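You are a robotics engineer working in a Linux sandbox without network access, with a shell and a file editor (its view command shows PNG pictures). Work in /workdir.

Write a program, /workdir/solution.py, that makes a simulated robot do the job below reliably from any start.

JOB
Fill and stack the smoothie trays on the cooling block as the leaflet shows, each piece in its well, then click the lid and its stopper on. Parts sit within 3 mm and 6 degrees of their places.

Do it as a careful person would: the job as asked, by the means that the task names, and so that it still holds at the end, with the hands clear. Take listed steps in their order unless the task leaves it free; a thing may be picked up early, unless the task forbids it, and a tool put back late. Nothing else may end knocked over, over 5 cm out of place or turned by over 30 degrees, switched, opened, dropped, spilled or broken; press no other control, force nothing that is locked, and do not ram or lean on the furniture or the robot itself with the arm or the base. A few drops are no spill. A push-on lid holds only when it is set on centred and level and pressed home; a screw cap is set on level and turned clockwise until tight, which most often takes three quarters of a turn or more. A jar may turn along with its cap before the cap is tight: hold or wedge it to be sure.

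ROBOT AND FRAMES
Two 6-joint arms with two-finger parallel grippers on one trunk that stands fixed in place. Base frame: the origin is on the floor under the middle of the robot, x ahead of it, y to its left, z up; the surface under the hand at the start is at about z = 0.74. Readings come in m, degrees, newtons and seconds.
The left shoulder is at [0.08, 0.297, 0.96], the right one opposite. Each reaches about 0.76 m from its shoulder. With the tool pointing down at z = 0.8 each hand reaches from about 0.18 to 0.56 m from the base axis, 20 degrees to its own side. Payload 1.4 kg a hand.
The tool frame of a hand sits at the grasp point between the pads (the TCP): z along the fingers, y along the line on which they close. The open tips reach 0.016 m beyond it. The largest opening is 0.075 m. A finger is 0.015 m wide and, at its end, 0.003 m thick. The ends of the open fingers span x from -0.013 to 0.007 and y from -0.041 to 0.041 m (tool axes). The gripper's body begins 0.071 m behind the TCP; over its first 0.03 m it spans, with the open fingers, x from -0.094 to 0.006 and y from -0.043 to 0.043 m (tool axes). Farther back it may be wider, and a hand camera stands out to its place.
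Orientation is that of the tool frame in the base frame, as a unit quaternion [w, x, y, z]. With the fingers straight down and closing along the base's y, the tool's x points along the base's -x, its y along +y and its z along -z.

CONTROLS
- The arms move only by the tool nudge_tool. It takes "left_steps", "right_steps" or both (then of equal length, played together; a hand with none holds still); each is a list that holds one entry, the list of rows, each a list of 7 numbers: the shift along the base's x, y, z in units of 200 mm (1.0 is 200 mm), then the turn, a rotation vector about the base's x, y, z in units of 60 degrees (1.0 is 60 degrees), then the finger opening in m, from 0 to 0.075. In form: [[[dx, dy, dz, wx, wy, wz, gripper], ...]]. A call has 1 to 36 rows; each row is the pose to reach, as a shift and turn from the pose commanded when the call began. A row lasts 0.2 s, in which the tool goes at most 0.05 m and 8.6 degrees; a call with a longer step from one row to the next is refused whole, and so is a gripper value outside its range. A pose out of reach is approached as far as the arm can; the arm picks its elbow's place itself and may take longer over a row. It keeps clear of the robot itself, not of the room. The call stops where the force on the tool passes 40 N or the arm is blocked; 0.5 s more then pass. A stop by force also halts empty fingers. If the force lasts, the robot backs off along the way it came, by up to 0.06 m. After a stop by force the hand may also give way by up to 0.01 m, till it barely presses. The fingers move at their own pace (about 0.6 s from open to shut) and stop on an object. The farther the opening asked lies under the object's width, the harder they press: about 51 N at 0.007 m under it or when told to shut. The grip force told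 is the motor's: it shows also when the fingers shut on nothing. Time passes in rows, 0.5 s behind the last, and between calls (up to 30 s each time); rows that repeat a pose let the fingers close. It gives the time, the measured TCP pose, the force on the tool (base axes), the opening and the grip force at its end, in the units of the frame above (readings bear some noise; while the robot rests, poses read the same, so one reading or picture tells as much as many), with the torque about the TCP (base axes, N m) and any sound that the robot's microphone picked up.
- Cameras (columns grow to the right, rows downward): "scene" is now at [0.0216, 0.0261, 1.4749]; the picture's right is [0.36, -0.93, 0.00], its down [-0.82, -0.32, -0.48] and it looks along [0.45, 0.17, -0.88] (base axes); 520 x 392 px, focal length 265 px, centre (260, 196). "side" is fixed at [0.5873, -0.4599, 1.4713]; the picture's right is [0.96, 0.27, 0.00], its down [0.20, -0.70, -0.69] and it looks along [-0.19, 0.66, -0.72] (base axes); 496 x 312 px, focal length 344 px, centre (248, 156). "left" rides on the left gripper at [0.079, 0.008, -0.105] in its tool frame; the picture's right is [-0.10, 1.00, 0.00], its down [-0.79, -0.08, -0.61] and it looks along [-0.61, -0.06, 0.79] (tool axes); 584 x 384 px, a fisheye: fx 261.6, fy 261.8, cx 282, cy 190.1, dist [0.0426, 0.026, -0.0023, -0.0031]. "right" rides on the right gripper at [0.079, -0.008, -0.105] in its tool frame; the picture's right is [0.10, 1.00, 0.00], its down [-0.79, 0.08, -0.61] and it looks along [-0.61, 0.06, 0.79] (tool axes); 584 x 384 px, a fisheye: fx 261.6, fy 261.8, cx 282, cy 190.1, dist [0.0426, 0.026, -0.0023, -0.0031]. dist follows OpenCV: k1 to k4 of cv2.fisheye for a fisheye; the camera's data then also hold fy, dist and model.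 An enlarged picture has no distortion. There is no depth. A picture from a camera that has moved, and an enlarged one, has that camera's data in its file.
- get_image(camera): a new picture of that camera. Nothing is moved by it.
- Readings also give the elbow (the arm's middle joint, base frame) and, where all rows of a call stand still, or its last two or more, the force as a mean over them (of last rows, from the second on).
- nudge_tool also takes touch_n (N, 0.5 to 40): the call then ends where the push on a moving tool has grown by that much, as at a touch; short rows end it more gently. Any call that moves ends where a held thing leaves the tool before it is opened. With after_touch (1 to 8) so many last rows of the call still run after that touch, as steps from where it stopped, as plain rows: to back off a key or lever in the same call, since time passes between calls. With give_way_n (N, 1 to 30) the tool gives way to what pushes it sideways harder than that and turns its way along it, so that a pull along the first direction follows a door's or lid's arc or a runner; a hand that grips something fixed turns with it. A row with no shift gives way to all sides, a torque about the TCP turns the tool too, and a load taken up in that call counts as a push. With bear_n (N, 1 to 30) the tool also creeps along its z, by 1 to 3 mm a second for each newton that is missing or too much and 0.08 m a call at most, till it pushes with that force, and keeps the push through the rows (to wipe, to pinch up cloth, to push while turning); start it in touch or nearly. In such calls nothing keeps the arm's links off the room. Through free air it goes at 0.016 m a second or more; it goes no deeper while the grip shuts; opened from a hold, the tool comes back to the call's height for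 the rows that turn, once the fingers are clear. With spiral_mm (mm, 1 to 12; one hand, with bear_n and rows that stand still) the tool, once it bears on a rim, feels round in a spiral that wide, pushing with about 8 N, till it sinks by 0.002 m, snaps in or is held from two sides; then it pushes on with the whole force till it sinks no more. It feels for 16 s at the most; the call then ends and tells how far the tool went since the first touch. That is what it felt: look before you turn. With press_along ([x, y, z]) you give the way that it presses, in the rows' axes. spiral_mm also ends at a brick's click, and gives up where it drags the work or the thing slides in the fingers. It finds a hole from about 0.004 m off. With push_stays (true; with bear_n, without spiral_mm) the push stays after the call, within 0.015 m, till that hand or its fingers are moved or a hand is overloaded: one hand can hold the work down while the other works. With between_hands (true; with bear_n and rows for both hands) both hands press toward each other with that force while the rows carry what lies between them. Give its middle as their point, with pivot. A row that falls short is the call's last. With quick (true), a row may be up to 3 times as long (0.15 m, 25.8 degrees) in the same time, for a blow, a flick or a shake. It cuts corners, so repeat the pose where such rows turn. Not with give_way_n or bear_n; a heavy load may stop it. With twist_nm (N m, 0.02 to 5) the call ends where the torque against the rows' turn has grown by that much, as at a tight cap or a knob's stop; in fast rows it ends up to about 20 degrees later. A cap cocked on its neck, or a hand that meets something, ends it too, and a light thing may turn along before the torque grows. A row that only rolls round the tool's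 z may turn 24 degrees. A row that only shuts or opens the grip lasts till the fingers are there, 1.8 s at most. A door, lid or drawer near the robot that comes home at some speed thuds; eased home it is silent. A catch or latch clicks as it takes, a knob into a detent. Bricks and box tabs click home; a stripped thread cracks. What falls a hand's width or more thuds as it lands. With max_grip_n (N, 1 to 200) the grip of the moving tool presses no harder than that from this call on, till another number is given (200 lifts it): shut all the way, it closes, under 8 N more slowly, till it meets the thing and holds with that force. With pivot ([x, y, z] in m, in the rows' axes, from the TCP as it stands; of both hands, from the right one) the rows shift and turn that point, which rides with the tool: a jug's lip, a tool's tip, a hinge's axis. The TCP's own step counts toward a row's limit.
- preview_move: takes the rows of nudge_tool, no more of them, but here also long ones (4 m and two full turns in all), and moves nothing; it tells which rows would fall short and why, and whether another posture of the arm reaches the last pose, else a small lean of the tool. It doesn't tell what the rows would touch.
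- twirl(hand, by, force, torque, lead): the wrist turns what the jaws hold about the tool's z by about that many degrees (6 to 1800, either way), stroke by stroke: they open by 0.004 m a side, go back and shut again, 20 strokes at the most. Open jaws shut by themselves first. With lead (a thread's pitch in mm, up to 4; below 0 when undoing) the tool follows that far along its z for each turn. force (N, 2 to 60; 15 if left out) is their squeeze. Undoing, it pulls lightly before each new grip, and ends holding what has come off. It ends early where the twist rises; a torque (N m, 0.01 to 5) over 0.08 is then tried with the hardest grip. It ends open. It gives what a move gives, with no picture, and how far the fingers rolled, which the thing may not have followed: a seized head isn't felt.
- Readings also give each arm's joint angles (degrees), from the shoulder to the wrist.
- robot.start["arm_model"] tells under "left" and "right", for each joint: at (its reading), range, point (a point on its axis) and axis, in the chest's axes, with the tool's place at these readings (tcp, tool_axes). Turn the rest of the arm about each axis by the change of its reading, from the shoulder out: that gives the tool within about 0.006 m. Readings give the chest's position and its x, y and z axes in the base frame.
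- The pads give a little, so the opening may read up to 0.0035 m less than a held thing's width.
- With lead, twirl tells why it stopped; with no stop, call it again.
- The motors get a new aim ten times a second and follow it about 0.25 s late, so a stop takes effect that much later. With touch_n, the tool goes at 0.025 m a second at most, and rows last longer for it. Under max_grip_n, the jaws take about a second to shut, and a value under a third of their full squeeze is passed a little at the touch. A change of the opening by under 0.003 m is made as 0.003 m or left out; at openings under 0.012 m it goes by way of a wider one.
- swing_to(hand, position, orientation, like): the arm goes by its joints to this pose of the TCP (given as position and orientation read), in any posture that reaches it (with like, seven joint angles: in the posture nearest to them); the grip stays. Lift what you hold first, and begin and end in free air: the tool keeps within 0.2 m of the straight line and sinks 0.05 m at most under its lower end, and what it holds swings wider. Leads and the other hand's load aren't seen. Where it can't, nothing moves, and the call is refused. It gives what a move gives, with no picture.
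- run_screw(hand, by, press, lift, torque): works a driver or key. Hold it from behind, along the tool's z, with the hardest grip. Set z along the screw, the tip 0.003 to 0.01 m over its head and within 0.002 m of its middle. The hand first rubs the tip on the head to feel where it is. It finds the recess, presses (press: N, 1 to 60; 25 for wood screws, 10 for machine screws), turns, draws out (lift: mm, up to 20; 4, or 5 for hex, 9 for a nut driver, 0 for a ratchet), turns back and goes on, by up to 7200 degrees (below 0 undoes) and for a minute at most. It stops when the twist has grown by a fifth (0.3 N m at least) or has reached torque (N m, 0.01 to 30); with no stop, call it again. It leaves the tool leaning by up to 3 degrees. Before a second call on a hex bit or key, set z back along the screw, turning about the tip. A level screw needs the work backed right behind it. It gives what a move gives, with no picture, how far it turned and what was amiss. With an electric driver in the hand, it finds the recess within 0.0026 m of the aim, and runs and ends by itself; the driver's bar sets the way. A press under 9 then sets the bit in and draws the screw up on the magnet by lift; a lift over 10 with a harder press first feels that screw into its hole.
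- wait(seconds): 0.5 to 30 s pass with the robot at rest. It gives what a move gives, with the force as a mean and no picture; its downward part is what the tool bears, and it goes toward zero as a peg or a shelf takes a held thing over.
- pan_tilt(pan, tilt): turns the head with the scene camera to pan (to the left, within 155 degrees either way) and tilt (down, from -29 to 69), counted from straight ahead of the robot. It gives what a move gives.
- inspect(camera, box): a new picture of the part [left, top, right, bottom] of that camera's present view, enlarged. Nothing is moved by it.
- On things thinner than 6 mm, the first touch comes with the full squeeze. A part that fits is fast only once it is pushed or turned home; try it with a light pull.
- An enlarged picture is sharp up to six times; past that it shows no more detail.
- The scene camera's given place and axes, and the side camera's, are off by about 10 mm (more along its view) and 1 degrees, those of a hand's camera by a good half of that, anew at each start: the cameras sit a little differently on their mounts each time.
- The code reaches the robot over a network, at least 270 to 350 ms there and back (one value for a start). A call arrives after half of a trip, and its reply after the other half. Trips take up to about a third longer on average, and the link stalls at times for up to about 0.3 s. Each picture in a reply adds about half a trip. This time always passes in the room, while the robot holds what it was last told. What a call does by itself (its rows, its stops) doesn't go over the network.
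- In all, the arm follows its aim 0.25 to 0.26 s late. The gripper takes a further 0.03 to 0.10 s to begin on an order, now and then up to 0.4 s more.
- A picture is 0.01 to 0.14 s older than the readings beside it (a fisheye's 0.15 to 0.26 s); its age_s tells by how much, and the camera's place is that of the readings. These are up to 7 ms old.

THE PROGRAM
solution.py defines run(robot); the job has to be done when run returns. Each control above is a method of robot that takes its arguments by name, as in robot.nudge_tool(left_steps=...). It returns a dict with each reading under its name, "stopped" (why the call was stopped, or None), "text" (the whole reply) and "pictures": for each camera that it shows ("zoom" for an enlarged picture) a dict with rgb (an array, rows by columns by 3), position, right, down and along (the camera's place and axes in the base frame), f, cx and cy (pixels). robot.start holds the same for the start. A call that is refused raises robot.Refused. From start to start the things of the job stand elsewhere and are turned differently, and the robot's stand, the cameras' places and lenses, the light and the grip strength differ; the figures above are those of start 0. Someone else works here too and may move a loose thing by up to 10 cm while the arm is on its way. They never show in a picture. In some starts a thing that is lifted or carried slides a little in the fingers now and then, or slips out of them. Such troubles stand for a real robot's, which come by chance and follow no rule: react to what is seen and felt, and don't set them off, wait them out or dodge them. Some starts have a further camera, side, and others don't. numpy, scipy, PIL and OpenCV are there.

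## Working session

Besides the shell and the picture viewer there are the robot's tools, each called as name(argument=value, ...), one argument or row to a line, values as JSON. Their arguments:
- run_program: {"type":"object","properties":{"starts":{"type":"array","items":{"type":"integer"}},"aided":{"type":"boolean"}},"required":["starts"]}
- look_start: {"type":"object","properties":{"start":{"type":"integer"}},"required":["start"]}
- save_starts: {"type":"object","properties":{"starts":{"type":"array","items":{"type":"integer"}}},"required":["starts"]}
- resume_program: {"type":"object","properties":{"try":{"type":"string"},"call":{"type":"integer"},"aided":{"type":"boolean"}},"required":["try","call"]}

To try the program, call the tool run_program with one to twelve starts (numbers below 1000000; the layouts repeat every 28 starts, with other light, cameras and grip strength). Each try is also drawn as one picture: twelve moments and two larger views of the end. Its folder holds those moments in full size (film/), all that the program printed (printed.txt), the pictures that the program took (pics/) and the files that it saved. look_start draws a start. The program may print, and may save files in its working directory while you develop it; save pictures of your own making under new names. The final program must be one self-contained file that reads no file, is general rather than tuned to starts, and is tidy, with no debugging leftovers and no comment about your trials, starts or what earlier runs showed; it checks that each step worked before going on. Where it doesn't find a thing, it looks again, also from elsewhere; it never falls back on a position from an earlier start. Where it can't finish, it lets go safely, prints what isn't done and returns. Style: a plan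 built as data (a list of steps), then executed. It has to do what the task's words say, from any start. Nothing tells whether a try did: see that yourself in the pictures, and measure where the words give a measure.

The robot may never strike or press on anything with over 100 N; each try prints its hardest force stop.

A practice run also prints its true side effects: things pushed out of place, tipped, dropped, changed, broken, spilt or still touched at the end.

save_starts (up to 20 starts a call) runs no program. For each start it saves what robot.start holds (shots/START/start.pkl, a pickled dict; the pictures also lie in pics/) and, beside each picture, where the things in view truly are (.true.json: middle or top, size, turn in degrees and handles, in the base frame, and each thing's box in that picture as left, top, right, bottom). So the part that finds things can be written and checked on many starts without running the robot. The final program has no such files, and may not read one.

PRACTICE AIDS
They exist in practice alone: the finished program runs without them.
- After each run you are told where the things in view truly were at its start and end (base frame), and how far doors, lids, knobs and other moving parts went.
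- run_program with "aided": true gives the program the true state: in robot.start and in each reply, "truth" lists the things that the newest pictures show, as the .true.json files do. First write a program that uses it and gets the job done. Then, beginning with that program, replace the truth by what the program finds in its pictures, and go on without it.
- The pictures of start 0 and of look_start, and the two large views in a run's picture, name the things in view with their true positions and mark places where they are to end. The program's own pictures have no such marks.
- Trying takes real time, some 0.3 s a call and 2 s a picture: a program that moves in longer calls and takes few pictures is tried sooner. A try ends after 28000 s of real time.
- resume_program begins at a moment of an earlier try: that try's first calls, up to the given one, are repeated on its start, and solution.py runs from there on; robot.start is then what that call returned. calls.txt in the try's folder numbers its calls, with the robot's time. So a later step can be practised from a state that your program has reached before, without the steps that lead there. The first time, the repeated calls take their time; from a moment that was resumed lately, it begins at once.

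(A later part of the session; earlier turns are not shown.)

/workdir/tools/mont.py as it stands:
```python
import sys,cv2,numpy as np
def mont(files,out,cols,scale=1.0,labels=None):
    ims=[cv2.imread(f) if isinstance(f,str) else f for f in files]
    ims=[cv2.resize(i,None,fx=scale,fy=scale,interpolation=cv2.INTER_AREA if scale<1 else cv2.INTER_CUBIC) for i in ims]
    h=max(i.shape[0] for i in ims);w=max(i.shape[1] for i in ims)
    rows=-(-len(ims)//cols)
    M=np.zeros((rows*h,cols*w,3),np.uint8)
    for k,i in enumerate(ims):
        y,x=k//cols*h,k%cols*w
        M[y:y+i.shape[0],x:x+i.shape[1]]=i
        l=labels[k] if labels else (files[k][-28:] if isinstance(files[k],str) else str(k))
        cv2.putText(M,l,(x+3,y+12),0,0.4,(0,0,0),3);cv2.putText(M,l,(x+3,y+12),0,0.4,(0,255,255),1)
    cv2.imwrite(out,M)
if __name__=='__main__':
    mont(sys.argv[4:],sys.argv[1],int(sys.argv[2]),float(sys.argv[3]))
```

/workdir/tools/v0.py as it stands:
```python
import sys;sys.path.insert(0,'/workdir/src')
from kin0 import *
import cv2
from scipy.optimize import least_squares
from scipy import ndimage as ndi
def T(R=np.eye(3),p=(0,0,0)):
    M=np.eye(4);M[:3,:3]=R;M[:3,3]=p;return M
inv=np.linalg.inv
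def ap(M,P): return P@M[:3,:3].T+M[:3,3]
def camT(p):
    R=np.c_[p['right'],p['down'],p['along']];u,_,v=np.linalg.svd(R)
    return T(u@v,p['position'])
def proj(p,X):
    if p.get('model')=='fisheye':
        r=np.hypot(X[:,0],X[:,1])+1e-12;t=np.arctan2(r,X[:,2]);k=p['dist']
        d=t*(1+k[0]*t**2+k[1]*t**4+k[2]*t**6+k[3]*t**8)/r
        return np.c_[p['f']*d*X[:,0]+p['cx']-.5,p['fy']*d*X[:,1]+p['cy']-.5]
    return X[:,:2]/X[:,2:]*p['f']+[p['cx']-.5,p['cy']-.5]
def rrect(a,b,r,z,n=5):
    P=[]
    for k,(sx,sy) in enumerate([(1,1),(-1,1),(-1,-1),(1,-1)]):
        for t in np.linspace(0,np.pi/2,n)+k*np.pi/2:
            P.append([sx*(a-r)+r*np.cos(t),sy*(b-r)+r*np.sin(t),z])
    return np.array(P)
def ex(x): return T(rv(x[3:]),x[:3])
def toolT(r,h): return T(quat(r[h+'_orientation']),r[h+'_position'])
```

run_program(
  starts=[1,2,7,8,10,11,12,15,21,23,26,27],
  aided=true,
)

```text
start 1: the program ran to its end; ended at 96 s after 61 calls; force stops 0; side effects: none; picture: runs/007_start1/film.png
truly, at the start (base frame, m): cooling block middle [0.485, 0.276, 0.755], turned -94.0 degrees; yellow freezer tray middle [0.58, 0.669, 0.768], turned -119.0 degrees; banana round middle [0.382, -0.036, 0.76], turned 10.0 degrees; banana round middle [0.436, -0.035, 0.76], turned -153.0 degrees; banana round middle [0.343, 0.076, 0.76], turned 33.0 degrees; large date middle [0.434, 0.02, 0.758], turned -8.0 degrees; large date middle [0.435, 0.077, 0.758], turned 0.0 degrees; green freezer tray middle [0.484, 0.479, 0.768], turned 2.0 degrees; banana round middle [0.382, 0.132, 0.76], turned 11.0 degrees; dried apricot middle [0.35, 0.023, 0.758], turned 163.0 degrees; banana round middle [0.326, -0.09, 0.76], turned -16.0 degrees; brazil nut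 middle [0.435, -0.09, 0.758], turned -1.0 degrees; brazil nut middle [0.618, -0.125, 0.754], turned 131.0 degrees; pink freezer tray middle [0.351, 0.704, 0.768], turned -78.0 degrees; dried apricot middle [0.276, 0.079, 0.753], turned 5.0 degrees; banana round middle [0.326, -0.034, 0.76], turned -11.0 degrees
truly, at the end (base frame, m): cooling block middle [0.485, 0.276, 0.755], turned -94.0 degrees; yellow freezer tray middle [0.58, 0.669, 0.768], turned -119.0 degrees; banana round middle [0.382, -0.036, 0.76], turned 10.0 degrees; banana round middle [0.436, -0.035, 0.76], turned -153.0 degrees; banana round middle [0.343, 0.076, 0.76], turned 33.0 degrees; large date middle [0.434, 0.02, 0.758], turned -8.0 degrees; large date middle [0.435, 0.077, 0.758], turned 0.0 degrees; green freezer tray middle [0.484, 0.479, 0.768], turned 2.0 degrees; banana round middle [0.382, 0.132, 0.76], turned 11.0 degrees; dried apricot middle [0.35, 0.023, 0.758], turned 163.0 degrees; banana round middle [0.326, -0.09, 0.76], turned -16.0 degrees; brazil nut middle [0.435, -0.09, 0.758], turned -1.0 degrees; brazil nut middle [0.618, -0.125, 0.754], turned 131.0 degrees; pink freezer tray middle [0.351, 0.704, 0.768], turned -78.0 degrees; dried apricot middle [0.276, 0.079, 0.753], turned 5.0 degrees; banana round middle [0.326, -0.034, 0.76], turned -11.0 degrees

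start 2: the program ran to its end; ended at 103 s after 61 calls; force stops 0; side effects: none; picture: runs/007_start2/film.png
truly, at the start (base frame, m): cooling block middle [0.48, 0.178, 0.755], turned -89.0 degrees; yellow freezer tray middle [0.575, 0.57, 0.768], turned -90.0 degrees; banana round middle [0.432, -0.137, 0.76], turned 10.0 degrees; banana round middle [0.429, -0.079, 0.76], turned 13.0 degrees; banana round middle [0.432, -0.022, 0.76], turned 11.0 degrees; large date middle [0.325, -0.136, 0.748], turned -89.0 degrees; large date middle [0.483, -0.126, 0.758], turned 104.0 degrees; green freezer tray middle [0.393, 0.363, 0.768], turned -8.0 degrees; banana round middle [0.324, 0.071, 0.75], turned -22.0 degrees; dried apricot middle [0.377, -0.081, 0.758], turned -10.0 degrees; banana round middle [0.343, -0.207, 0.76], turned 114.0 degrees; brazil nut middle [0.485, -0.19, 0.758], turned -1.0 degrees; brazil nut middle [0.603, -0.209, 0.758], turned 152.0 degrees; pink freezer tray middle [0.415, 0.57, 0.768], turned -90.0 degrees; dried apricot middle [0.323, -0.003, 0.752], turned 67.0 degrees; banana round middle [0.426, 0.043, 0.76], turned 2.0 degrees
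truly, at the end (base frame, m): cooling block middle [0.48, 0.178, 0.755], turned -89.0 degrees; yellow freezer tray middle [0.575, 0.57, 0.768], turned -90.0 degrees; banana round middle [0.432, -0.137, 0.76], turned 10.0 degrees; banana round middle [0.429, -0.079, 0.76], turned 13.0 degrees; banana round middle [0.432, -0.022, 0.76], turned 11.0 degrees; large date middle [0.325, -0.136, 0.748], turned -89.0 degrees; large date middle [0.483, -0.126, 0.758], turned 104.0 degrees; green freezer tray middle [0.393, 0.363, 0.768], turned -8.0 degrees; banana round middle [0.324, 0.071, 0.75], turned -22.0 degrees; dried apricot middle [0.377, -0.081, 0.758], turned -10.0 degrees; banana round middle [0.343, -0.207, 0.76], turned 114.0 degrees; brazil nut middle [0.485, -0.19, 0.758], turned -1.0 degrees; brazil nut middle [0.603, -0.209, 0.758], turned 152.0 degrees; pink freezer tray middle [0.415, 0.57, 0.768], turned -90.0 degrees; dried apricot middle [0.323, -0.003, 0.752], turned 67.0 degrees; banana round middle [0.426, 0.043, 0.76], turned 2.0 degrees

start 7: the program ran to its end; ended at 99 s after 61 calls; force stops 0; side effects: none; picture: runs/007_start7/film.png
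truly, at the start (base frame, m): cooling block middle [0.534, 0.237, 0.755], turned -83.0 degrees; yellow freezer tray middle [0.616, 0.614, 0.768], turned 155.0 degrees; banana round middle [0.432, -0.086, 0.76], turned 10.0 degrees; banana round middle [0.455, -0.031, 0.76], turned 54.0 degrees; banana round middle [0.432, 0.029, 0.76], turned 11.0 degrees; large date middle [0.361, 0.033, 0.758], turned 25.0 degrees; large date middle [0.641, -0.165, 0.758], turned 102.0 degrees; green freezer tray middle [0.54, 0.432, 0.768], turned 0.0 degrees; banana round middle [0.428, 0.114, 0.76], turned -84.0 degrees; dried apricot middle [0.377, -0.03, 0.758], turned -10.0 degrees; banana round middle [0.376, -0.14, 0.76], turned -16.0 degrees; brazil nut middle [0.557, -0.121, 0.758], turned -97.0 degrees; brazil nut middle [0.319, -0.144, 0.749], turned -59.0 degrees; pink freezer tray middle [0.415, 0.62, 0.768], turned -90.0 degrees; dried apricot middle [0.504, -0.147, 0.758], turned -133.0 degrees; banana round middle [0.5, 0.023, 0.76], turned 89.0 degrees
truly, at the end (base frame, m): cooling block middle [0.534, 0.237, 0.755], turned -83.0 degrees; yellow freezer tray middle [0.616, 0.614, 0.768], turned 155.0 degrees; banana round middle [0.432, -0.086, 0.76], turned 10.0 degrees; banana round middle [0.455, -0.031, 0.76], turned 54.0 degrees; banana round middle [0.432, 0.029, 0.76], turned 11.0 degrees; large date middle [0.361, 0.033, 0.758], turned 25.0 degrees; large date middle [0.641, -0.165, 0.758], turned 102.0 degrees; green freezer tray middle [0.54, 0.432, 0.768], turned 0.0 degrees; banana round middle [0.428, 0.114, 0.76], turned -84.0 degrees; dried apricot middle [0.377, -0.03, 0.758], turned -10.0 degrees; banana round middle [0.376, -0.14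, 0.76], turned -16.0 degrees; brazil nut middle [0.557, -0.121, 0.758], turned -97.0 degrees; brazil nut middle [0.319, -0.144, 0.749], turned -59.0 degrees; pink freezer tray middle [0.415, 0.62, 0.768], turned -90.0 degrees; dried apricot middle [0.504, -0.147, 0.758], turned -133.0 degrees; banana round middle [0.5, 0.023, 0.76], turned 89.0 degrees

start 8: the program ran to its end; ended at 101 s after 61 calls; force stops 0; side effects: none; picture: runs/007_start8/film.png
truly, at the start (base frame, m): cooling block middle [0.426, 0.282, 0.755], turned 100.0 degrees; yellow freezer tray middle [0.475, 0.67, 0.768], turned -90.0 degrees; banana round middle [0.332, -0.037, 0.76], turned 10.0 degrees; banana round middle [0.329, 0.021, 0.76], turned 13.0 degrees; banana round middle [0.332, 0.078, 0.76], turned 11.0 degrees; large date middle [0.384, 0.02, 0.758], turned -8.0 degrees; large date middle [0.385, 0.077, 0.758], turned 0.0 degrees; green freezer tray middle [0.332, 0.494, 0.768], turned 0.0 degrees; banana round middle [0.332, 0.132, 0.76], turned 11.0 degrees; dried apricot middle [0.277, 0.019, 0.758], turned -10.0 degrees; banana round middle [0.438, -0.083, 0.76], turned 79.0 degrees; brazil nut middle [0.385, -0.09, 0.758], turned -1.0 degrees; brazil nut middle [0.386, -0.038, 0.758], turned 1.0 degrees; pink freezer tray middle [0.297, 0.706, 0.768], turned -72.0 degrees; dried apricot middle [0.225, 0.063, 0.753], turned 84.0 degrees; banana round middle [0.214, -0.037, 0.755], turned 39.0 degrees
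truly, at the end (base frame, m): cooling block middle [0.426, 0.282, 0.755], turned 100.0 degrees; yellow freezer tray middle [0.475, 0.67, 0.768], turned -90.0 degrees; banana round middle [0.332, -0.037, 0.76], turned 10.0 degrees; banana round middle [0.329, 0.021, 0.76], turned 13.0 degrees; banana round middle [0.332, 0.078, 0.76], turned 11.0 degrees; large date middle [0.384, 0.02, 0.758], turned -8.0 degrees; large date middle [0.385, 0.077, 0.758], turned 0.0 degrees; green freezer tray middle [0.332, 0.494, 0.768], turned 0.0 degrees; banana round middle [0.332, 0.132, 0.76], turned 11.0 degrees; dried apricot middle [0.277, 0.019, 0.758], turned -10.0 degrees; banana round middle [0.438, -0.083, 0.76], turned 79.0 degrees; brazil nut middle [0.385, -0.09, 0.758], turned -1.0 degrees; brazil nut middle [0.386, -0.038, 0.758], turned 1.0 degrees; pink freezer tray middle [0.297, 0.706, 0.768], turned -72.0 degrees; dried apricot middle [0.225, 0.063, 0.753], turned 84.0 degrees; banana round middle [0.214, -0.037, 0.755], turned 39.0 degrees

start 10: the program ran to its end; ended at 98 s after 61 calls; force stops 0; side effects: none; picture: runs/007_start10/film.png
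truly, at the start (base frame, m): cooling block middle [0.432, 0.194, 0.755], turned -6.0 degrees; yellow freezer tray middle [0.469, 0.563, 0.768], turned -91.0 degrees; banana round middle [0.211, -0.183, 0.755], turned -103.0 degrees; banana round middle [0.329, -0.078, 0.76], turned 13.0 degrees; banana round middle [0.332, -0.021, 0.76], turned 11.0 degrees; large date middle [0.446, -0.19, 0.758], turned 173.0 degrees; large date middle [0.385, -0.023, 0.758], turned 0.0 degrees; green freezer tray middle [0.43, 0.376, 0.768], turned -1.0 degrees; banana round middle [0.332, 0.032, 0.76], turned 11.0 degrees; dried apricot middle [0.277, -0.081, 0.758], turned -10.0 degrees; banana round middle [0.306, -0.193, 0.76], turned -130.0 degrees; brazil nut middle [0.225, -0.125, 0.748], turned -88.0 degrees; brazil nut middle [0.387, -0.17, 0.758], turned 173.0 degrees; pink freezer tray middle [0.263, 0.449, 0.768], turned -92.0 degrees; dried apricot middle [0.274, -0.024, 0.758], turned -18.0 degrees; banana round middle [0.386, -0.072, 0.76], turned 48.0 degrees
truly, at the end (base frame, m): cooling block middle [0.432, 0.194, 0.755], turned -6.0 degrees; yellow freezer tray middle [0.469, 0.563, 0.768], turned -91.0 degrees; banana round middle [0.211, -0.183, 0.755], turned -103.0 degrees; banana round middle [0.329, -0.078, 0.76], turned 13.0 degrees; banana round middle [0.332, -0.021, 0.76], turned 11.0 degrees; large date middle [0.446, -0.19, 0.758], turned 173.0 degrees; large date middle [0.385, -0.023, 0.758], turned 0.0 degrees; green freezer tray middle [0.43, 0.376, 0.768], turned -1.0 degrees; banana round middle [0.332, 0.032, 0.76], turned 11.0 degrees; dried apricot middle [0.277, -0.081, 0.758], turned -10.0 degrees; banana round middle [0.306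, -0.193, 0.76], turned -130.0 degrees; brazil nut middle [0.225, -0.125, 0.748], turned -88.0 degrees; brazil nut middle [0.387, -0.17, 0.758], turned 173.0 degrees; pink freezer tray middle [0.263, 0.449, 0.768], turned -92.0 degrees; dried apricot middle [0.274, -0.024, 0.758], turned -18.0 degrees; banana round middle [0.386, -0.072, 0.76], turned 48.0 degrees

start 11: the program ran to its end; ended at 102 s after 61 calls; force stops 0; side effects: none; picture: runs/007_start11/film.png
truly, at the start (base frame, m): cooling block middle [0.488, 0.183, 0.755], turned 99.0 degrees; yellow freezer tray middle [0.624, 0.566, 0.768], turned -90.0 degrees; banana round middle [0.482, -0.137, 0.76], turned 10.0 degrees; banana round middle [0.479, -0.079, 0.76], turned 13.0 degrees; banana round middle [0.595, -0.167, 0.76], turned 177.0 degrees; large date middle [0.534, -0.08, 0.758], turned -8.0 degrees; large date middle [0.535, -0.023, 0.758], turned 0.0 degrees; green freezer tray middle [0.484, 0.385, 0.768], turned 1.0 degrees; banana round middle [0.482, 0.032, 0.76], turned 11.0 degrees; dried apricot middle [0.48, -0.024, 0.758], turned -170.0 degrees; banana round middle [0.372, -0.154, 0.755], turned 91.0 degrees; brazil nut middle [0.698, -0.223, 0.758], turned 62.0 degrees; brazil nut middle [0.432, -0.188, 0.758], turned 100.0 degrees; pink freezer tray middle [0.464, 0.566, 0.768], turned -90.0 degrees; dried apricot middle [0.424, -0.024, 0.758], turned -18.0 degrees; banana round middle [0.426, -0.134, 0.76], turned -11.0 degrees
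truly, at the end (base frame, m): cooling block middle [0.488, 0.183, 0.755], turned 99.0 degrees; yellow freezer tray middle [0.624, 0.566, 0.768], turned -90.0 degrees; banana round middle [0.482, -0.137, 0.76], turned 10.0 degrees; banana round middle [0.479, -0.079, 0.76], turned 13.0 degrees; banana round middle [0.595, -0.167, 0.76], turned 177.0 degrees; large date middle [0.534, -0.08, 0.758], turned -8.0 degrees; large date middle [0.535, -0.023, 0.758], turned 0.0 degrees; green freezer tray middle [0.484, 0.385, 0.768], turned 1.0 degrees; banana round middle [0.482, 0.032, 0.76], turned 11.0 degrees; dried apricot middle [0.48, -0.024, 0.758], turned -170.0 degrees; banana round middle [0.372, -0.154, 0.755], turned 91.0 degrees; brazil nut middle [0.698, -0.223, 0.758], turned 62.0 degrees; brazil nut middle [0.432, -0.188, 0.758], turned 100.0 degrees; pink freezer tray middle [0.464, 0.566, 0.768], turned -90.0 degrees; dried apricot middle [0.424, -0.024, 0.758], turned -18.0 degrees; banana round middle [0.426, -0.134, 0.76], turned -11.0 degrees

start 12: the program ran to its end; ended at 97 s after 61 calls; force stops 0; side effects: none; picture: runs/007_start12/film.png
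truly, at the start (base frame, m): cooling block middle [0.331, 0.264, 0.755], turned 177.0 degrees; yellow freezer tray middle [0.464, 0.644, 0.768], turned -92.0 degrees; banana round middle [0.332, -0.037, 0.76], turned 10.0 degrees; banana round middle [0.272, -0.092, 0.76], turned 165.0 degrees; banana round middle [0.332, 0.078, 0.76], turned 11.0 degrees; large date middle [0.384, 0.02, 0.758], turned -8.0 degrees; large date middle [0.39, 0.086, 0.758], turned 129.0 degrees; green freezer tray middle [0.403, 0.443, 0.768], turned -9.0 degrees; banana round middle [0.332, 0.132, 0.76], turned 11.0 degrees; dried apricot middle [0.277, 0.019, 0.758], turned -10.0 degrees; banana round middle [0.221, -0.005, 0.755], turned 133.0 degrees; brazil nut middle [0.569, -0.129, 0.749], turned 56.0 degrees; brazil nut middle [0.386, -0.038, 0.758], turned 1.0 degrees; pink freezer tray middle [0.304, 0.648, 0.768], turned -92.0 degrees; dried apricot middle [0.274, 0.076, 0.758], turned -18.0 degrees; banana round middle [0.276, -0.034, 0.76], turned -11.0 degrees
truly, at the end (base frame, m): cooling block middle [0.331, 0.264, 0.755], turned 177.0 degrees; yellow freezer tray middle [0.464, 0.644, 0.768], turned -92.0 degrees; banana round middle [0.332, -0.037, 0.76], turned 10.0 degrees; banana round middle [0.272, -0.092, 0.76], turned 165.0 degrees; banana round middle [0.332, 0.078, 0.76], turned 11.0 degrees; large date middle [0.384, 0.02, 0.758], turned -8.0 degrees; large date middle [0.39, 0.086, 0.758], turned 129.0 degrees; green freezer tray middle [0.403, 0.443, 0.768], turned -9.0 degrees; banana round middle [0.332, 0.132, 0.76], turned 11.0 degrees; dried apricot middle [0.277, 0.019, 0.758], turned -10.0 degrees; banana round middle [0.221, -0.005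, 0.755], turned 133.0 degrees; brazil nut middle [0.569, -0.129, 0.749], turned 56.0 degrees; brazil nut middle [0.386, -0.038, 0.758], turned 1.0 degrees; pink freezer tray middle [0.304, 0.648, 0.768], turned -92.0 degrees; dried apricot middle [0.274, 0.076, 0.758], turned -18.0 degrees; banana round middle [0.276, -0.034, 0.76], turned -11.0 degrees

start 15: the program ran to its end; ended at 99 s after 61 calls; force stops 0; side effects: none; picture: runs/007_start15/film.png
truly, at the start (base frame, m): cooling block middle [0.456, 0.102, 0.755], turned -178.0 degrees; yellow freezer tray middle [0.525, 0.47, 0.768], turned -90.0 degrees; banana round middle [0.328, -0.277, 0.76], turned 12.0 degrees; banana round middle [0.348, -0.224, 0.76], turned -8.0 degrees; banana round middle [0.382, -0.121, 0.76], turned 11.0 degrees; large date middle [0.434, -0.18, 0.758], turned -8.0 degrees; large date middle [0.435, -0.123, 0.758], turned 0.0 degrees; green freezer tray middle [0.49, 0.282, 0.768], turned 0.0 degrees; banana round middle [0.383, -0.068, 0.76], turned 11.0 degrees; dried apricot middle [0.271, -0.202, 0.751], turned -16.0 degrees; banana round middle [0.273, -0.267, 0.755], turned -126.0 degrees; brazil nut middle [0.435, -0.29, 0.758], turned -1.0 degrees; brazil nut middle [0.58, -0.313, 0.758], turned 166.0 degrees; pink freezer tray middle [0.356, 0.532, 0.768], turned -72.0 degrees; dried apricot middle [0.324, -0.149, 0.758], turned 96.0 degrees; banana round middle [0.441, -0.238, 0.76], turned 116.0 degrees
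truly, at the end (base frame, m): cooling block middle [0.456, 0.102, 0.755], turned -178.0 degrees; yellow freezer tray middle [0.525, 0.47, 0.768], turned -90.0 degrees; banana round middle [0.328, -0.277, 0.76], turned 12.0 degrees; banana round middle [0.348, -0.224, 0.76], turned -8.0 degrees; banana round middle [0.382, -0.121, 0.76], turned 11.0 degrees; large date middle [0.434, -0.18, 0.758], turned -8.0 degrees; large date middle [0.435, -0.123, 0.758], turned 0.0 degrees; green freezer tray middle [0.49, 0.282, 0.768], turned 0.0 degrees; banana round middle [0.383, -0.068, 0.76], turned 11.0 degrees; dried apricot middle [0.271, -0.202, 0.751], turned -16.0 degrees; banana round middle [0.273, -0.267, 0.755], turned -126.0 degrees; brazil nut middle [0.435, -0.29, 0.758], turned -1.0 degrees; brazil nut middle [0.58, -0.313, 0.758], turned 166.0 degrees; pink freezer tray middle [0.356, 0.532, 0.768], turned -72.0 degrees; dried apricot middle [0.324, -0.149, 0.758], turned 96.0 degrees; banana round middle [0.441, -0.238, 0.76], turned 116.0 degrees

start 21: the program ran to its end; ended at 96 s after 61 calls; force stops 0; side effects: none; picture: runs/007_start21/film.png
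truly, at the start (base frame, m): cooling block middle [0.459, 0.183, 0.755], turned -88.0 degrees; yellow freezer tray middle [0.548, 0.569, 0.768], turned 66.0 degrees; banana round middle [0.348, -0.201, 0.76], turned 130.0 degrees; banana round middle [0.379, -0.078, 0.76], turned 13.0 degrees; banana round middle [0.431, -0.019, 0.76], turned 105.0 degrees; large date middle [0.447, -0.078, 0.758], turned -59.0 degrees; large date middle [0.263, -0.098, 0.749], turned 96.0 degrees; green freezer tray middle [0.488, 0.38, 0.768], turned 1.0 degrees; banana round middle [0.363, -0.005, 0.76], turned 68.0 degrees; dried apricot middle [0.327, -0.08, 0.758], turned -10.0 degrees; banana round middle [0.26, -0.198, 0.755], turned -101.0 degrees; brazil nut middle [0.435, -0.19, 0.758], turned -1.0 degrees; brazil nut middle [0.436, -0.138, 0.758], turned 1.0 degrees; pink freezer tray middle [0.361, 0.567, 0.768], turned -89.0 degrees; dried apricot middle [0.297, 0.015, 0.758], turned 154.0 degrees; banana round middle [0.326, -0.134, 0.76], turned -11.0 degrees
truly, at the end (base frame, m): cooling block middle [0.459, 0.183, 0.755], turned -88.0 degrees; yellow freezer tray middle [0.548, 0.569, 0.768], turned 66.0 degrees; banana round middle [0.348, -0.201, 0.76], turned 130.0 degrees; banana round middle [0.379, -0.078, 0.76], turned 13.0 degrees; banana round middle [0.431, -0.019, 0.76], turned 105.0 degrees; large date middle [0.447, -0.078, 0.758], turned -59.0 degrees; large date middle [0.263, -0.098, 0.749], turned 96.0 degrees; green freezer tray middle [0.488, 0.38, 0.768], turned 1.0 degrees; banana round middle [0.363, -0.005, 0.76], turned 68.0 degrees; dried apricot middle [0.327, -0.08, 0.758], turned -10.0 degrees; banana round middle [0.26,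 -0.198, 0.755], turned -101.0 degrees; brazil nut middle [0.435, -0.19, 0.758], turned -1.0 degrees; brazil nut middle [0.436, -0.138, 0.758], turned 1.0 degrees; pink freezer tray middle [0.361, 0.567, 0.768], turned -89.0 degrees; dried apricot middle [0.297, 0.015, 0.758], turned 154.0 degrees; banana round middle [0.326, -0.134, 0.76], turned -11.0 degrees

start 23: the program ran to its end; ended at 101 s after 61 calls; force stops 0; side effects: none; picture: runs/007_start23/film.png
truly, at the start (base frame, m): cooling block middle [0.461, 0.185, 0.755], turned -95.0 degrees; yellow freezer tray middle [0.525, 0.57, 0.768], turned -90.0 degrees; banana round middle [0.382, -0.137, 0.76], turned 10.0 degrees; banana round middle [0.335, -0.093, 0.76], turned -1.0 degrees; banana round middle [0.33, -0.02, 0.76], turned -115.0 degrees; large date middle [0.434, -0.08, 0.758], turned -8.0 degrees; large date middle [0.275, -0.09, 0.749], turned -93.0 degrees; green freezer tray middle [0.49, 0.382, 0.768], turned 0.0 degrees; banana round middle [0.348, 0.075, 0.755], turned -143.0 degrees; dried apricot middle [0.444, -0.023, 0.758], turned -102.0 degrees; banana round middle [0.274, -0.188, 0.755], turned 101.0 degrees; brazil nut middle [0.435, -0.19, 0.758], turned -1.0 degrees; brazil nut middle [0.436, -0.138, 0.758], turned 1.0 degrees; pink freezer tray middle [0.337, 0.56, 0.768], turned -74.0 degrees; dried apricot middle [0.271, -0.021, 0.751], turned -116.0 degrees; banana round middle [0.275, 0.059, 0.755], turned 150.0 degrees
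truly, at the end (base frame, m): cooling block middle [0.461, 0.185, 0.755], turned -95.0 degrees; yellow freezer tray middle [0.525, 0.57, 0.768], turned -90.0 degrees; banana round middle [0.382, -0.137, 0.76], turned 10.0 degrees; banana round middle [0.335, -0.093, 0.76], turned -1.0 degrees; banana round middle [0.33, -0.02, 0.76], turned -115.0 degrees; large date middle [0.434, -0.08, 0.758], turned -8.0 degrees; large date middle [0.275, -0.09, 0.749], turned -93.0 degrees; green freezer tray middle [0.49, 0.382, 0.768], turned 0.0 degrees; banana round middle [0.348, 0.075, 0.755], turned -143.0 degrees; dried apricot middle [0.444, -0.023, 0.758], turned -102.0 degrees; banana round middle [0.274, -0.188, 0.755], turned 101.0 degrees; brazil nut middle [0.435, -0.19, 0.758], turned -1.0 degrees; brazil nut middle [0.436, -0.138, 0.758], turned 1.0 degrees; pink freezer tray middle [0.337, 0.56, 0.768], turned -74.0 degrees; dried apricot middle [0.271, -0.021, 0.751], turned -116.0 degrees; banana round middle [0.275, 0.059, 0.755], turned 150.0 degrees

start 26: the program ran to its end; ended at 97 s after 61 calls; force stops 0; side effects: none; picture: runs/007_start26/film.png
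truly, at the start (base frame, m): cooling block middle [0.443, 0.186, 0.755], turned -151.0 degrees; yellow freezer tray middle [0.539, 0.569, 0.768], turned 43.0 degrees; banana round middle [0.332, -0.137, 0.76], turned 10.0 degrees; banana round middle [0.329, -0.079, 0.76], turned 13.0 degrees; banana round middle [0.332, -0.022, 0.76], turned 11.0 degrees; large date middle [0.384, -0.08, 0.758], turned -8.0 degrees; large date middle [0.385, -0.023, 0.758], turned 0.0 degrees; green freezer tray middle [0.44, 0.382, 0.768], turned 0.0 degrees; banana round middle [0.332, 0.032, 0.76], turned 11.0 degrees; dried apricot middle [0.223, -0.147, 0.752], turned 93.0 degrees; banana round middle [0.213, -0.196, 0.755], turned 94.0 degrees; brazil nut middle [0.403, -0.192, 0.758], turned 38.0 degrees; brazil nut middle [0.576, -0.237, 0.749], turned 40.0 degrees; pink freezer tray middle [0.315, 0.57, 0.768], turned -90.0 degrees; dried apricot middle [0.274, -0.024, 0.758], turned -18.0 degrees; banana round middle [0.211, -0.08, 0.755], turned -114.0 degrees
truly, at the end (base frame, m): cooling block middle [0.443, 0.186, 0.755], turned -151.0 degrees; yellow freezer tray middle [0.539, 0.569, 0.768], turned 43.0 degrees; banana round middle [0.332, -0.137, 0.76], turned 10.0 degrees; banana round middle [0.329, -0.079, 0.76], turned 13.0 degrees; banana round middle [0.332, -0.022, 0.76], turned 11.0 degrees; large date middle [0.384, -0.08, 0.758], turned -8.0 degrees; large date middle [0.385, -0.023, 0.758], turned 0.0 degrees; green freezer tray middle [0.44, 0.382, 0.768], turned 0.0 degrees; banana round middle [0.332, 0.032, 0.76], turned 11.0 degrees; dried apricot middle [0.223, -0.147, 0.752], turned 93.0 degrees; banana round middle [0.213, -0.196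, 0.755], turned 94.0 degrees; brazil nut middle [0.403, -0.192, 0.758], turned 38.0 degrees; brazil nut middle [0.576, -0.237, 0.749], turned 40.0 degrees; pink freezer tray middle [0.315, 0.57, 0.768], turned -90.0 degrees; dried apricot middle [0.274, -0.024, 0.758], turned -18.0 degrees; banana round middle [0.211, -0.08, 0.755], turned -114.0 degrees

start 27: the program ran to its end; ended at 99 s after 61 calls; force stops 0; side effects: none; picture: runs/007_start27/film.png
truly, at the start (base frame, m): cooling block middle [0.52, 0.118, 0.755], turned 5.0 degrees; yellow freezer tray middle [0.66, 0.515, 0.768], turned -36.0 degrees; banana round middle [0.432, -0.187, 0.76], turned 10.0 degrees; banana round middle [0.429, -0.129, 0.76], turned 13.0 degrees; banana round middle [0.485, -0.015, 0.76], turned -148.0 degrees; large date middle [0.491, -0.138, 0.758], turned 164.0 degrees; large date middle [0.449, -0.073, 0.758], turned -83.0 degrees; green freezer tray middle [0.54, 0.332, 0.768], turned 0.0 degrees; banana round middle [0.403, -0.026, 0.76], turned -21.0 degrees; dried apricot middle [0.377, -0.131, 0.758], turned -10.0 degrees; banana round middle [0.376, -0.24, 0.76], turned -16.0 degrees; brazil nut middle [0.485, -0.24, 0.758], turned -1.0 degrees; brazil nut middle [0.486, -0.188, 0.758], turned 1.0 degrees; pink freezer tray middle [0.415, 0.52, 0.768], turned -90.0 degrees; dried apricot middle [0.346, -0.061, 0.758], turned -44.0 degrees; banana round middle [0.376, -0.184, 0.76], turned -11.0 degrees
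truly, at the end (base frame, m): cooling block middle [0.52, 0.118, 0.755], turned 5.0 degrees; yellow freezer tray middle [0.66, 0.515, 0.768], turned -36.0 degrees; banana round middle [0.432, -0.187, 0.76], turned 10.0 degrees; banana round middle [0.429, -0.129, 0.76], turned 13.0 degrees; banana round middle [0.485, -0.015, 0.76], turned -148.0 degrees; large date middle [0.491, -0.138, 0.758], turned 164.0 degrees; large date middle [0.449, -0.073, 0.758], turned -83.0 degrees; green freezer tray middle [0.54, 0.332, 0.768], turned 0.0 degrees; banana round middle [0.403, -0.026, 0.76], turned -21.0 degrees; dried apricot middle [0.377, -0.131, 0.758], turned -10.0 degrees; banana round middle [0.376, -0.24, 0.76], turned -16.0 degrees; brazil nut middle [0.485, -0.24, 0.758], turned -1.0 degrees; brazil nut middle [0.486, -0.188, 0.758], turned 1.0 degrees; pink freezer tray middle [0.415, 0.52, 0.768], turned -90.0 degrees; dried apricot middle [0.346, -0.061, 0.758], turned -44.0 degrees; banana round middle [0.376, -0.184, 0.76], turned -11.0 degrees
```

```bash
cd /workdir; ls -d runs/*; df -h . | tail -1; du -sh runs
```

```text
runs/002_start1
runs/004_start0
runs/005_start0
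runs/006_start1
runs/006_start15
runs/007_start1
runs/007_start10
runs/007_start11
runs/007_start12
runs/007_start15
runs/007_start2
runs/007_start21
runs/007_start23
runs/007_start26
runs/007_start27
runs/007_start7
runs/007_start8
/dev/vda        252G  2.2G   79G   3% /
678M	runs
```

```bash
cd /workdir
cat > tools/e8.py <<'E'
from v0 import *
import glob
from mont import mont
A=[];B=[];C=[]
for f in sorted(glob.glob('runs/007_*/log.pkl')):
    log=pickle.load(open(f,'rb'));Z=[(kw['camera'],r['pictures']['zoom']['rgb'][...,::-1].copy()) for n,kw,r,c in log if n=='inspect']
    A.append(Z[9][1]);B+=[Z[-10][1][120:470,120:470],Z[-9][1][120:470,120:470]];C+=[f[14:-8]]*2
print([z[0] for z in Z])
mont(A,'v/a.png',4,.85);mont(B,'v/b.png',8,.6,C)
E
python3 tools/e8.py
```

```text
['scene', 'scene', 'scene', 'scene', 'scene', 'scene', 'scene', 'scene', 'scene', 'scene', 'left', 'right', 'left', 'right', 'left', 'right', 'left', 'left', 'left', 'left', 'left', 'left', 'right', 'right', 'right', 'right', 'right', 'right', 'right', 'right', 'right', 'right', 'right', 'right', 'right']
```

View /workdir/v/a.png

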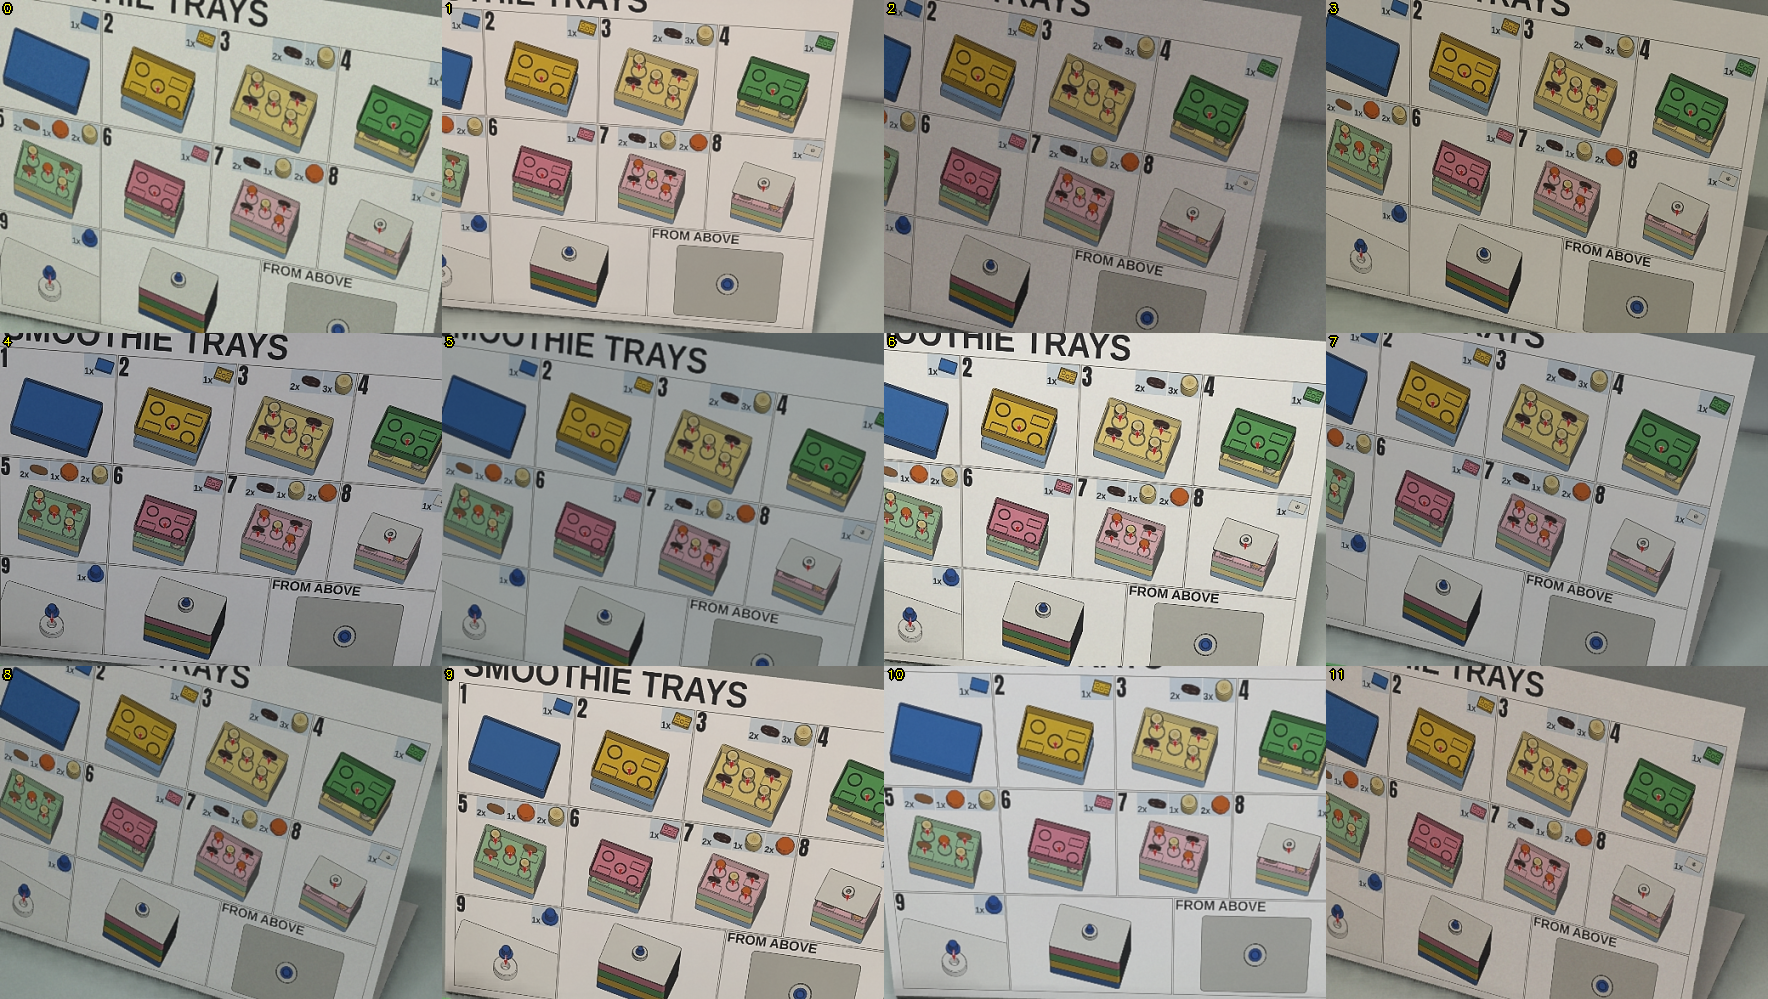

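View /workdir/v/b.png

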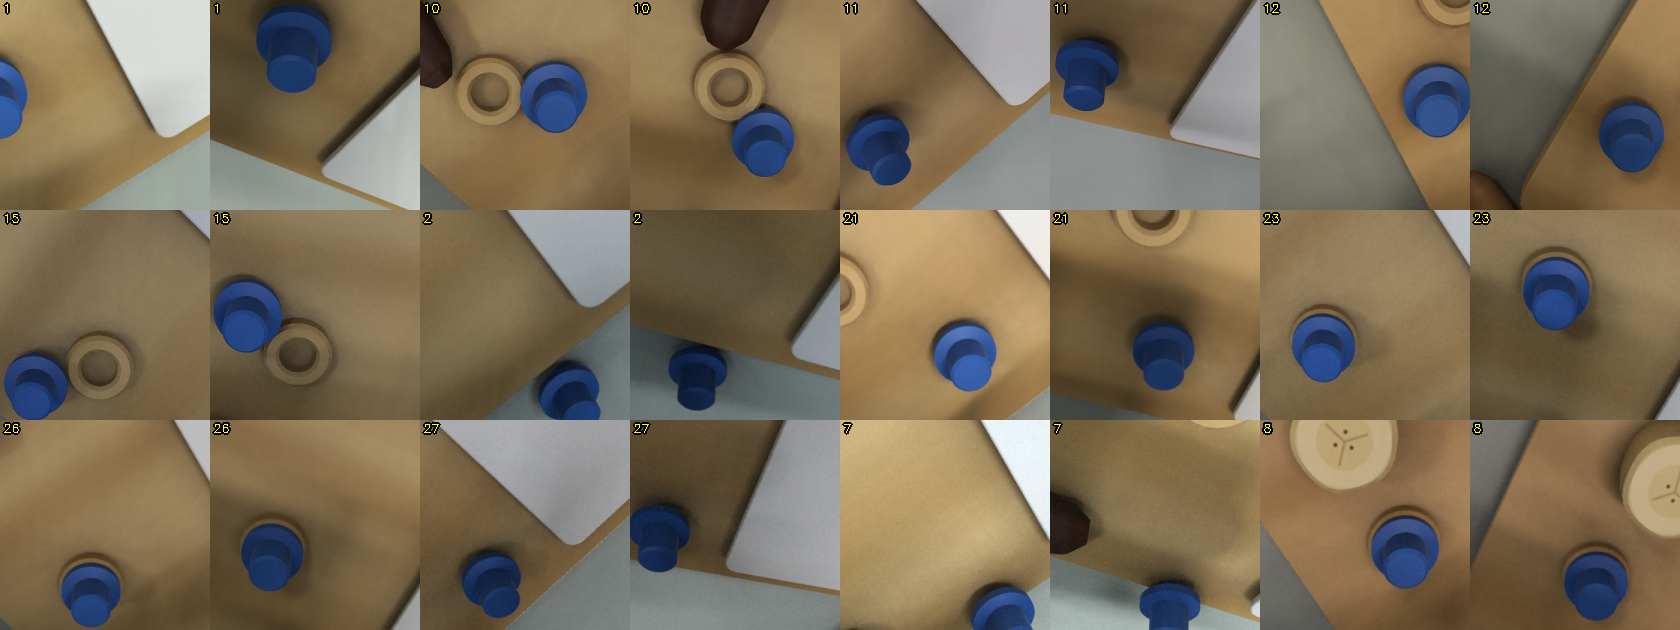

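```bash
cd /workdir; cat > tools/e8.py <<'E'
from v0 import *
import glob
from mont import mont
A=[];B=[];C=[]
for f in sorted(glob.glob('runs/007_*/log.pkl')):
    log=pickle.load(open(f,'rb'));Z=[(r,r['pictures']['zoom']['rgb'][...,::-1].copy()) for n,kw,r,c in log if n=='inspect']
    tr=[r for n,kw,r,c in log if n=='get_image'][0]['truth']
    A.append(Z[0][1])
    for z in Z[-8:]:
        t=[t for t in tr if np.allclose(t['centre'],z[0]['aim'])][0]
        if t['tilt'] and f[14:-8] in('1','7','8','21','23','26') and len(B)<24:B.append(z[1][60:480,80:500]);C.append(f[14:-8]+' %d'%t['tilt'])
mont(A[:8],'v/a.png',4,.85);mont(B,'v/b.png',6,.68,C)
E
python3 tools/e8.py
```

```text
(no output)
```

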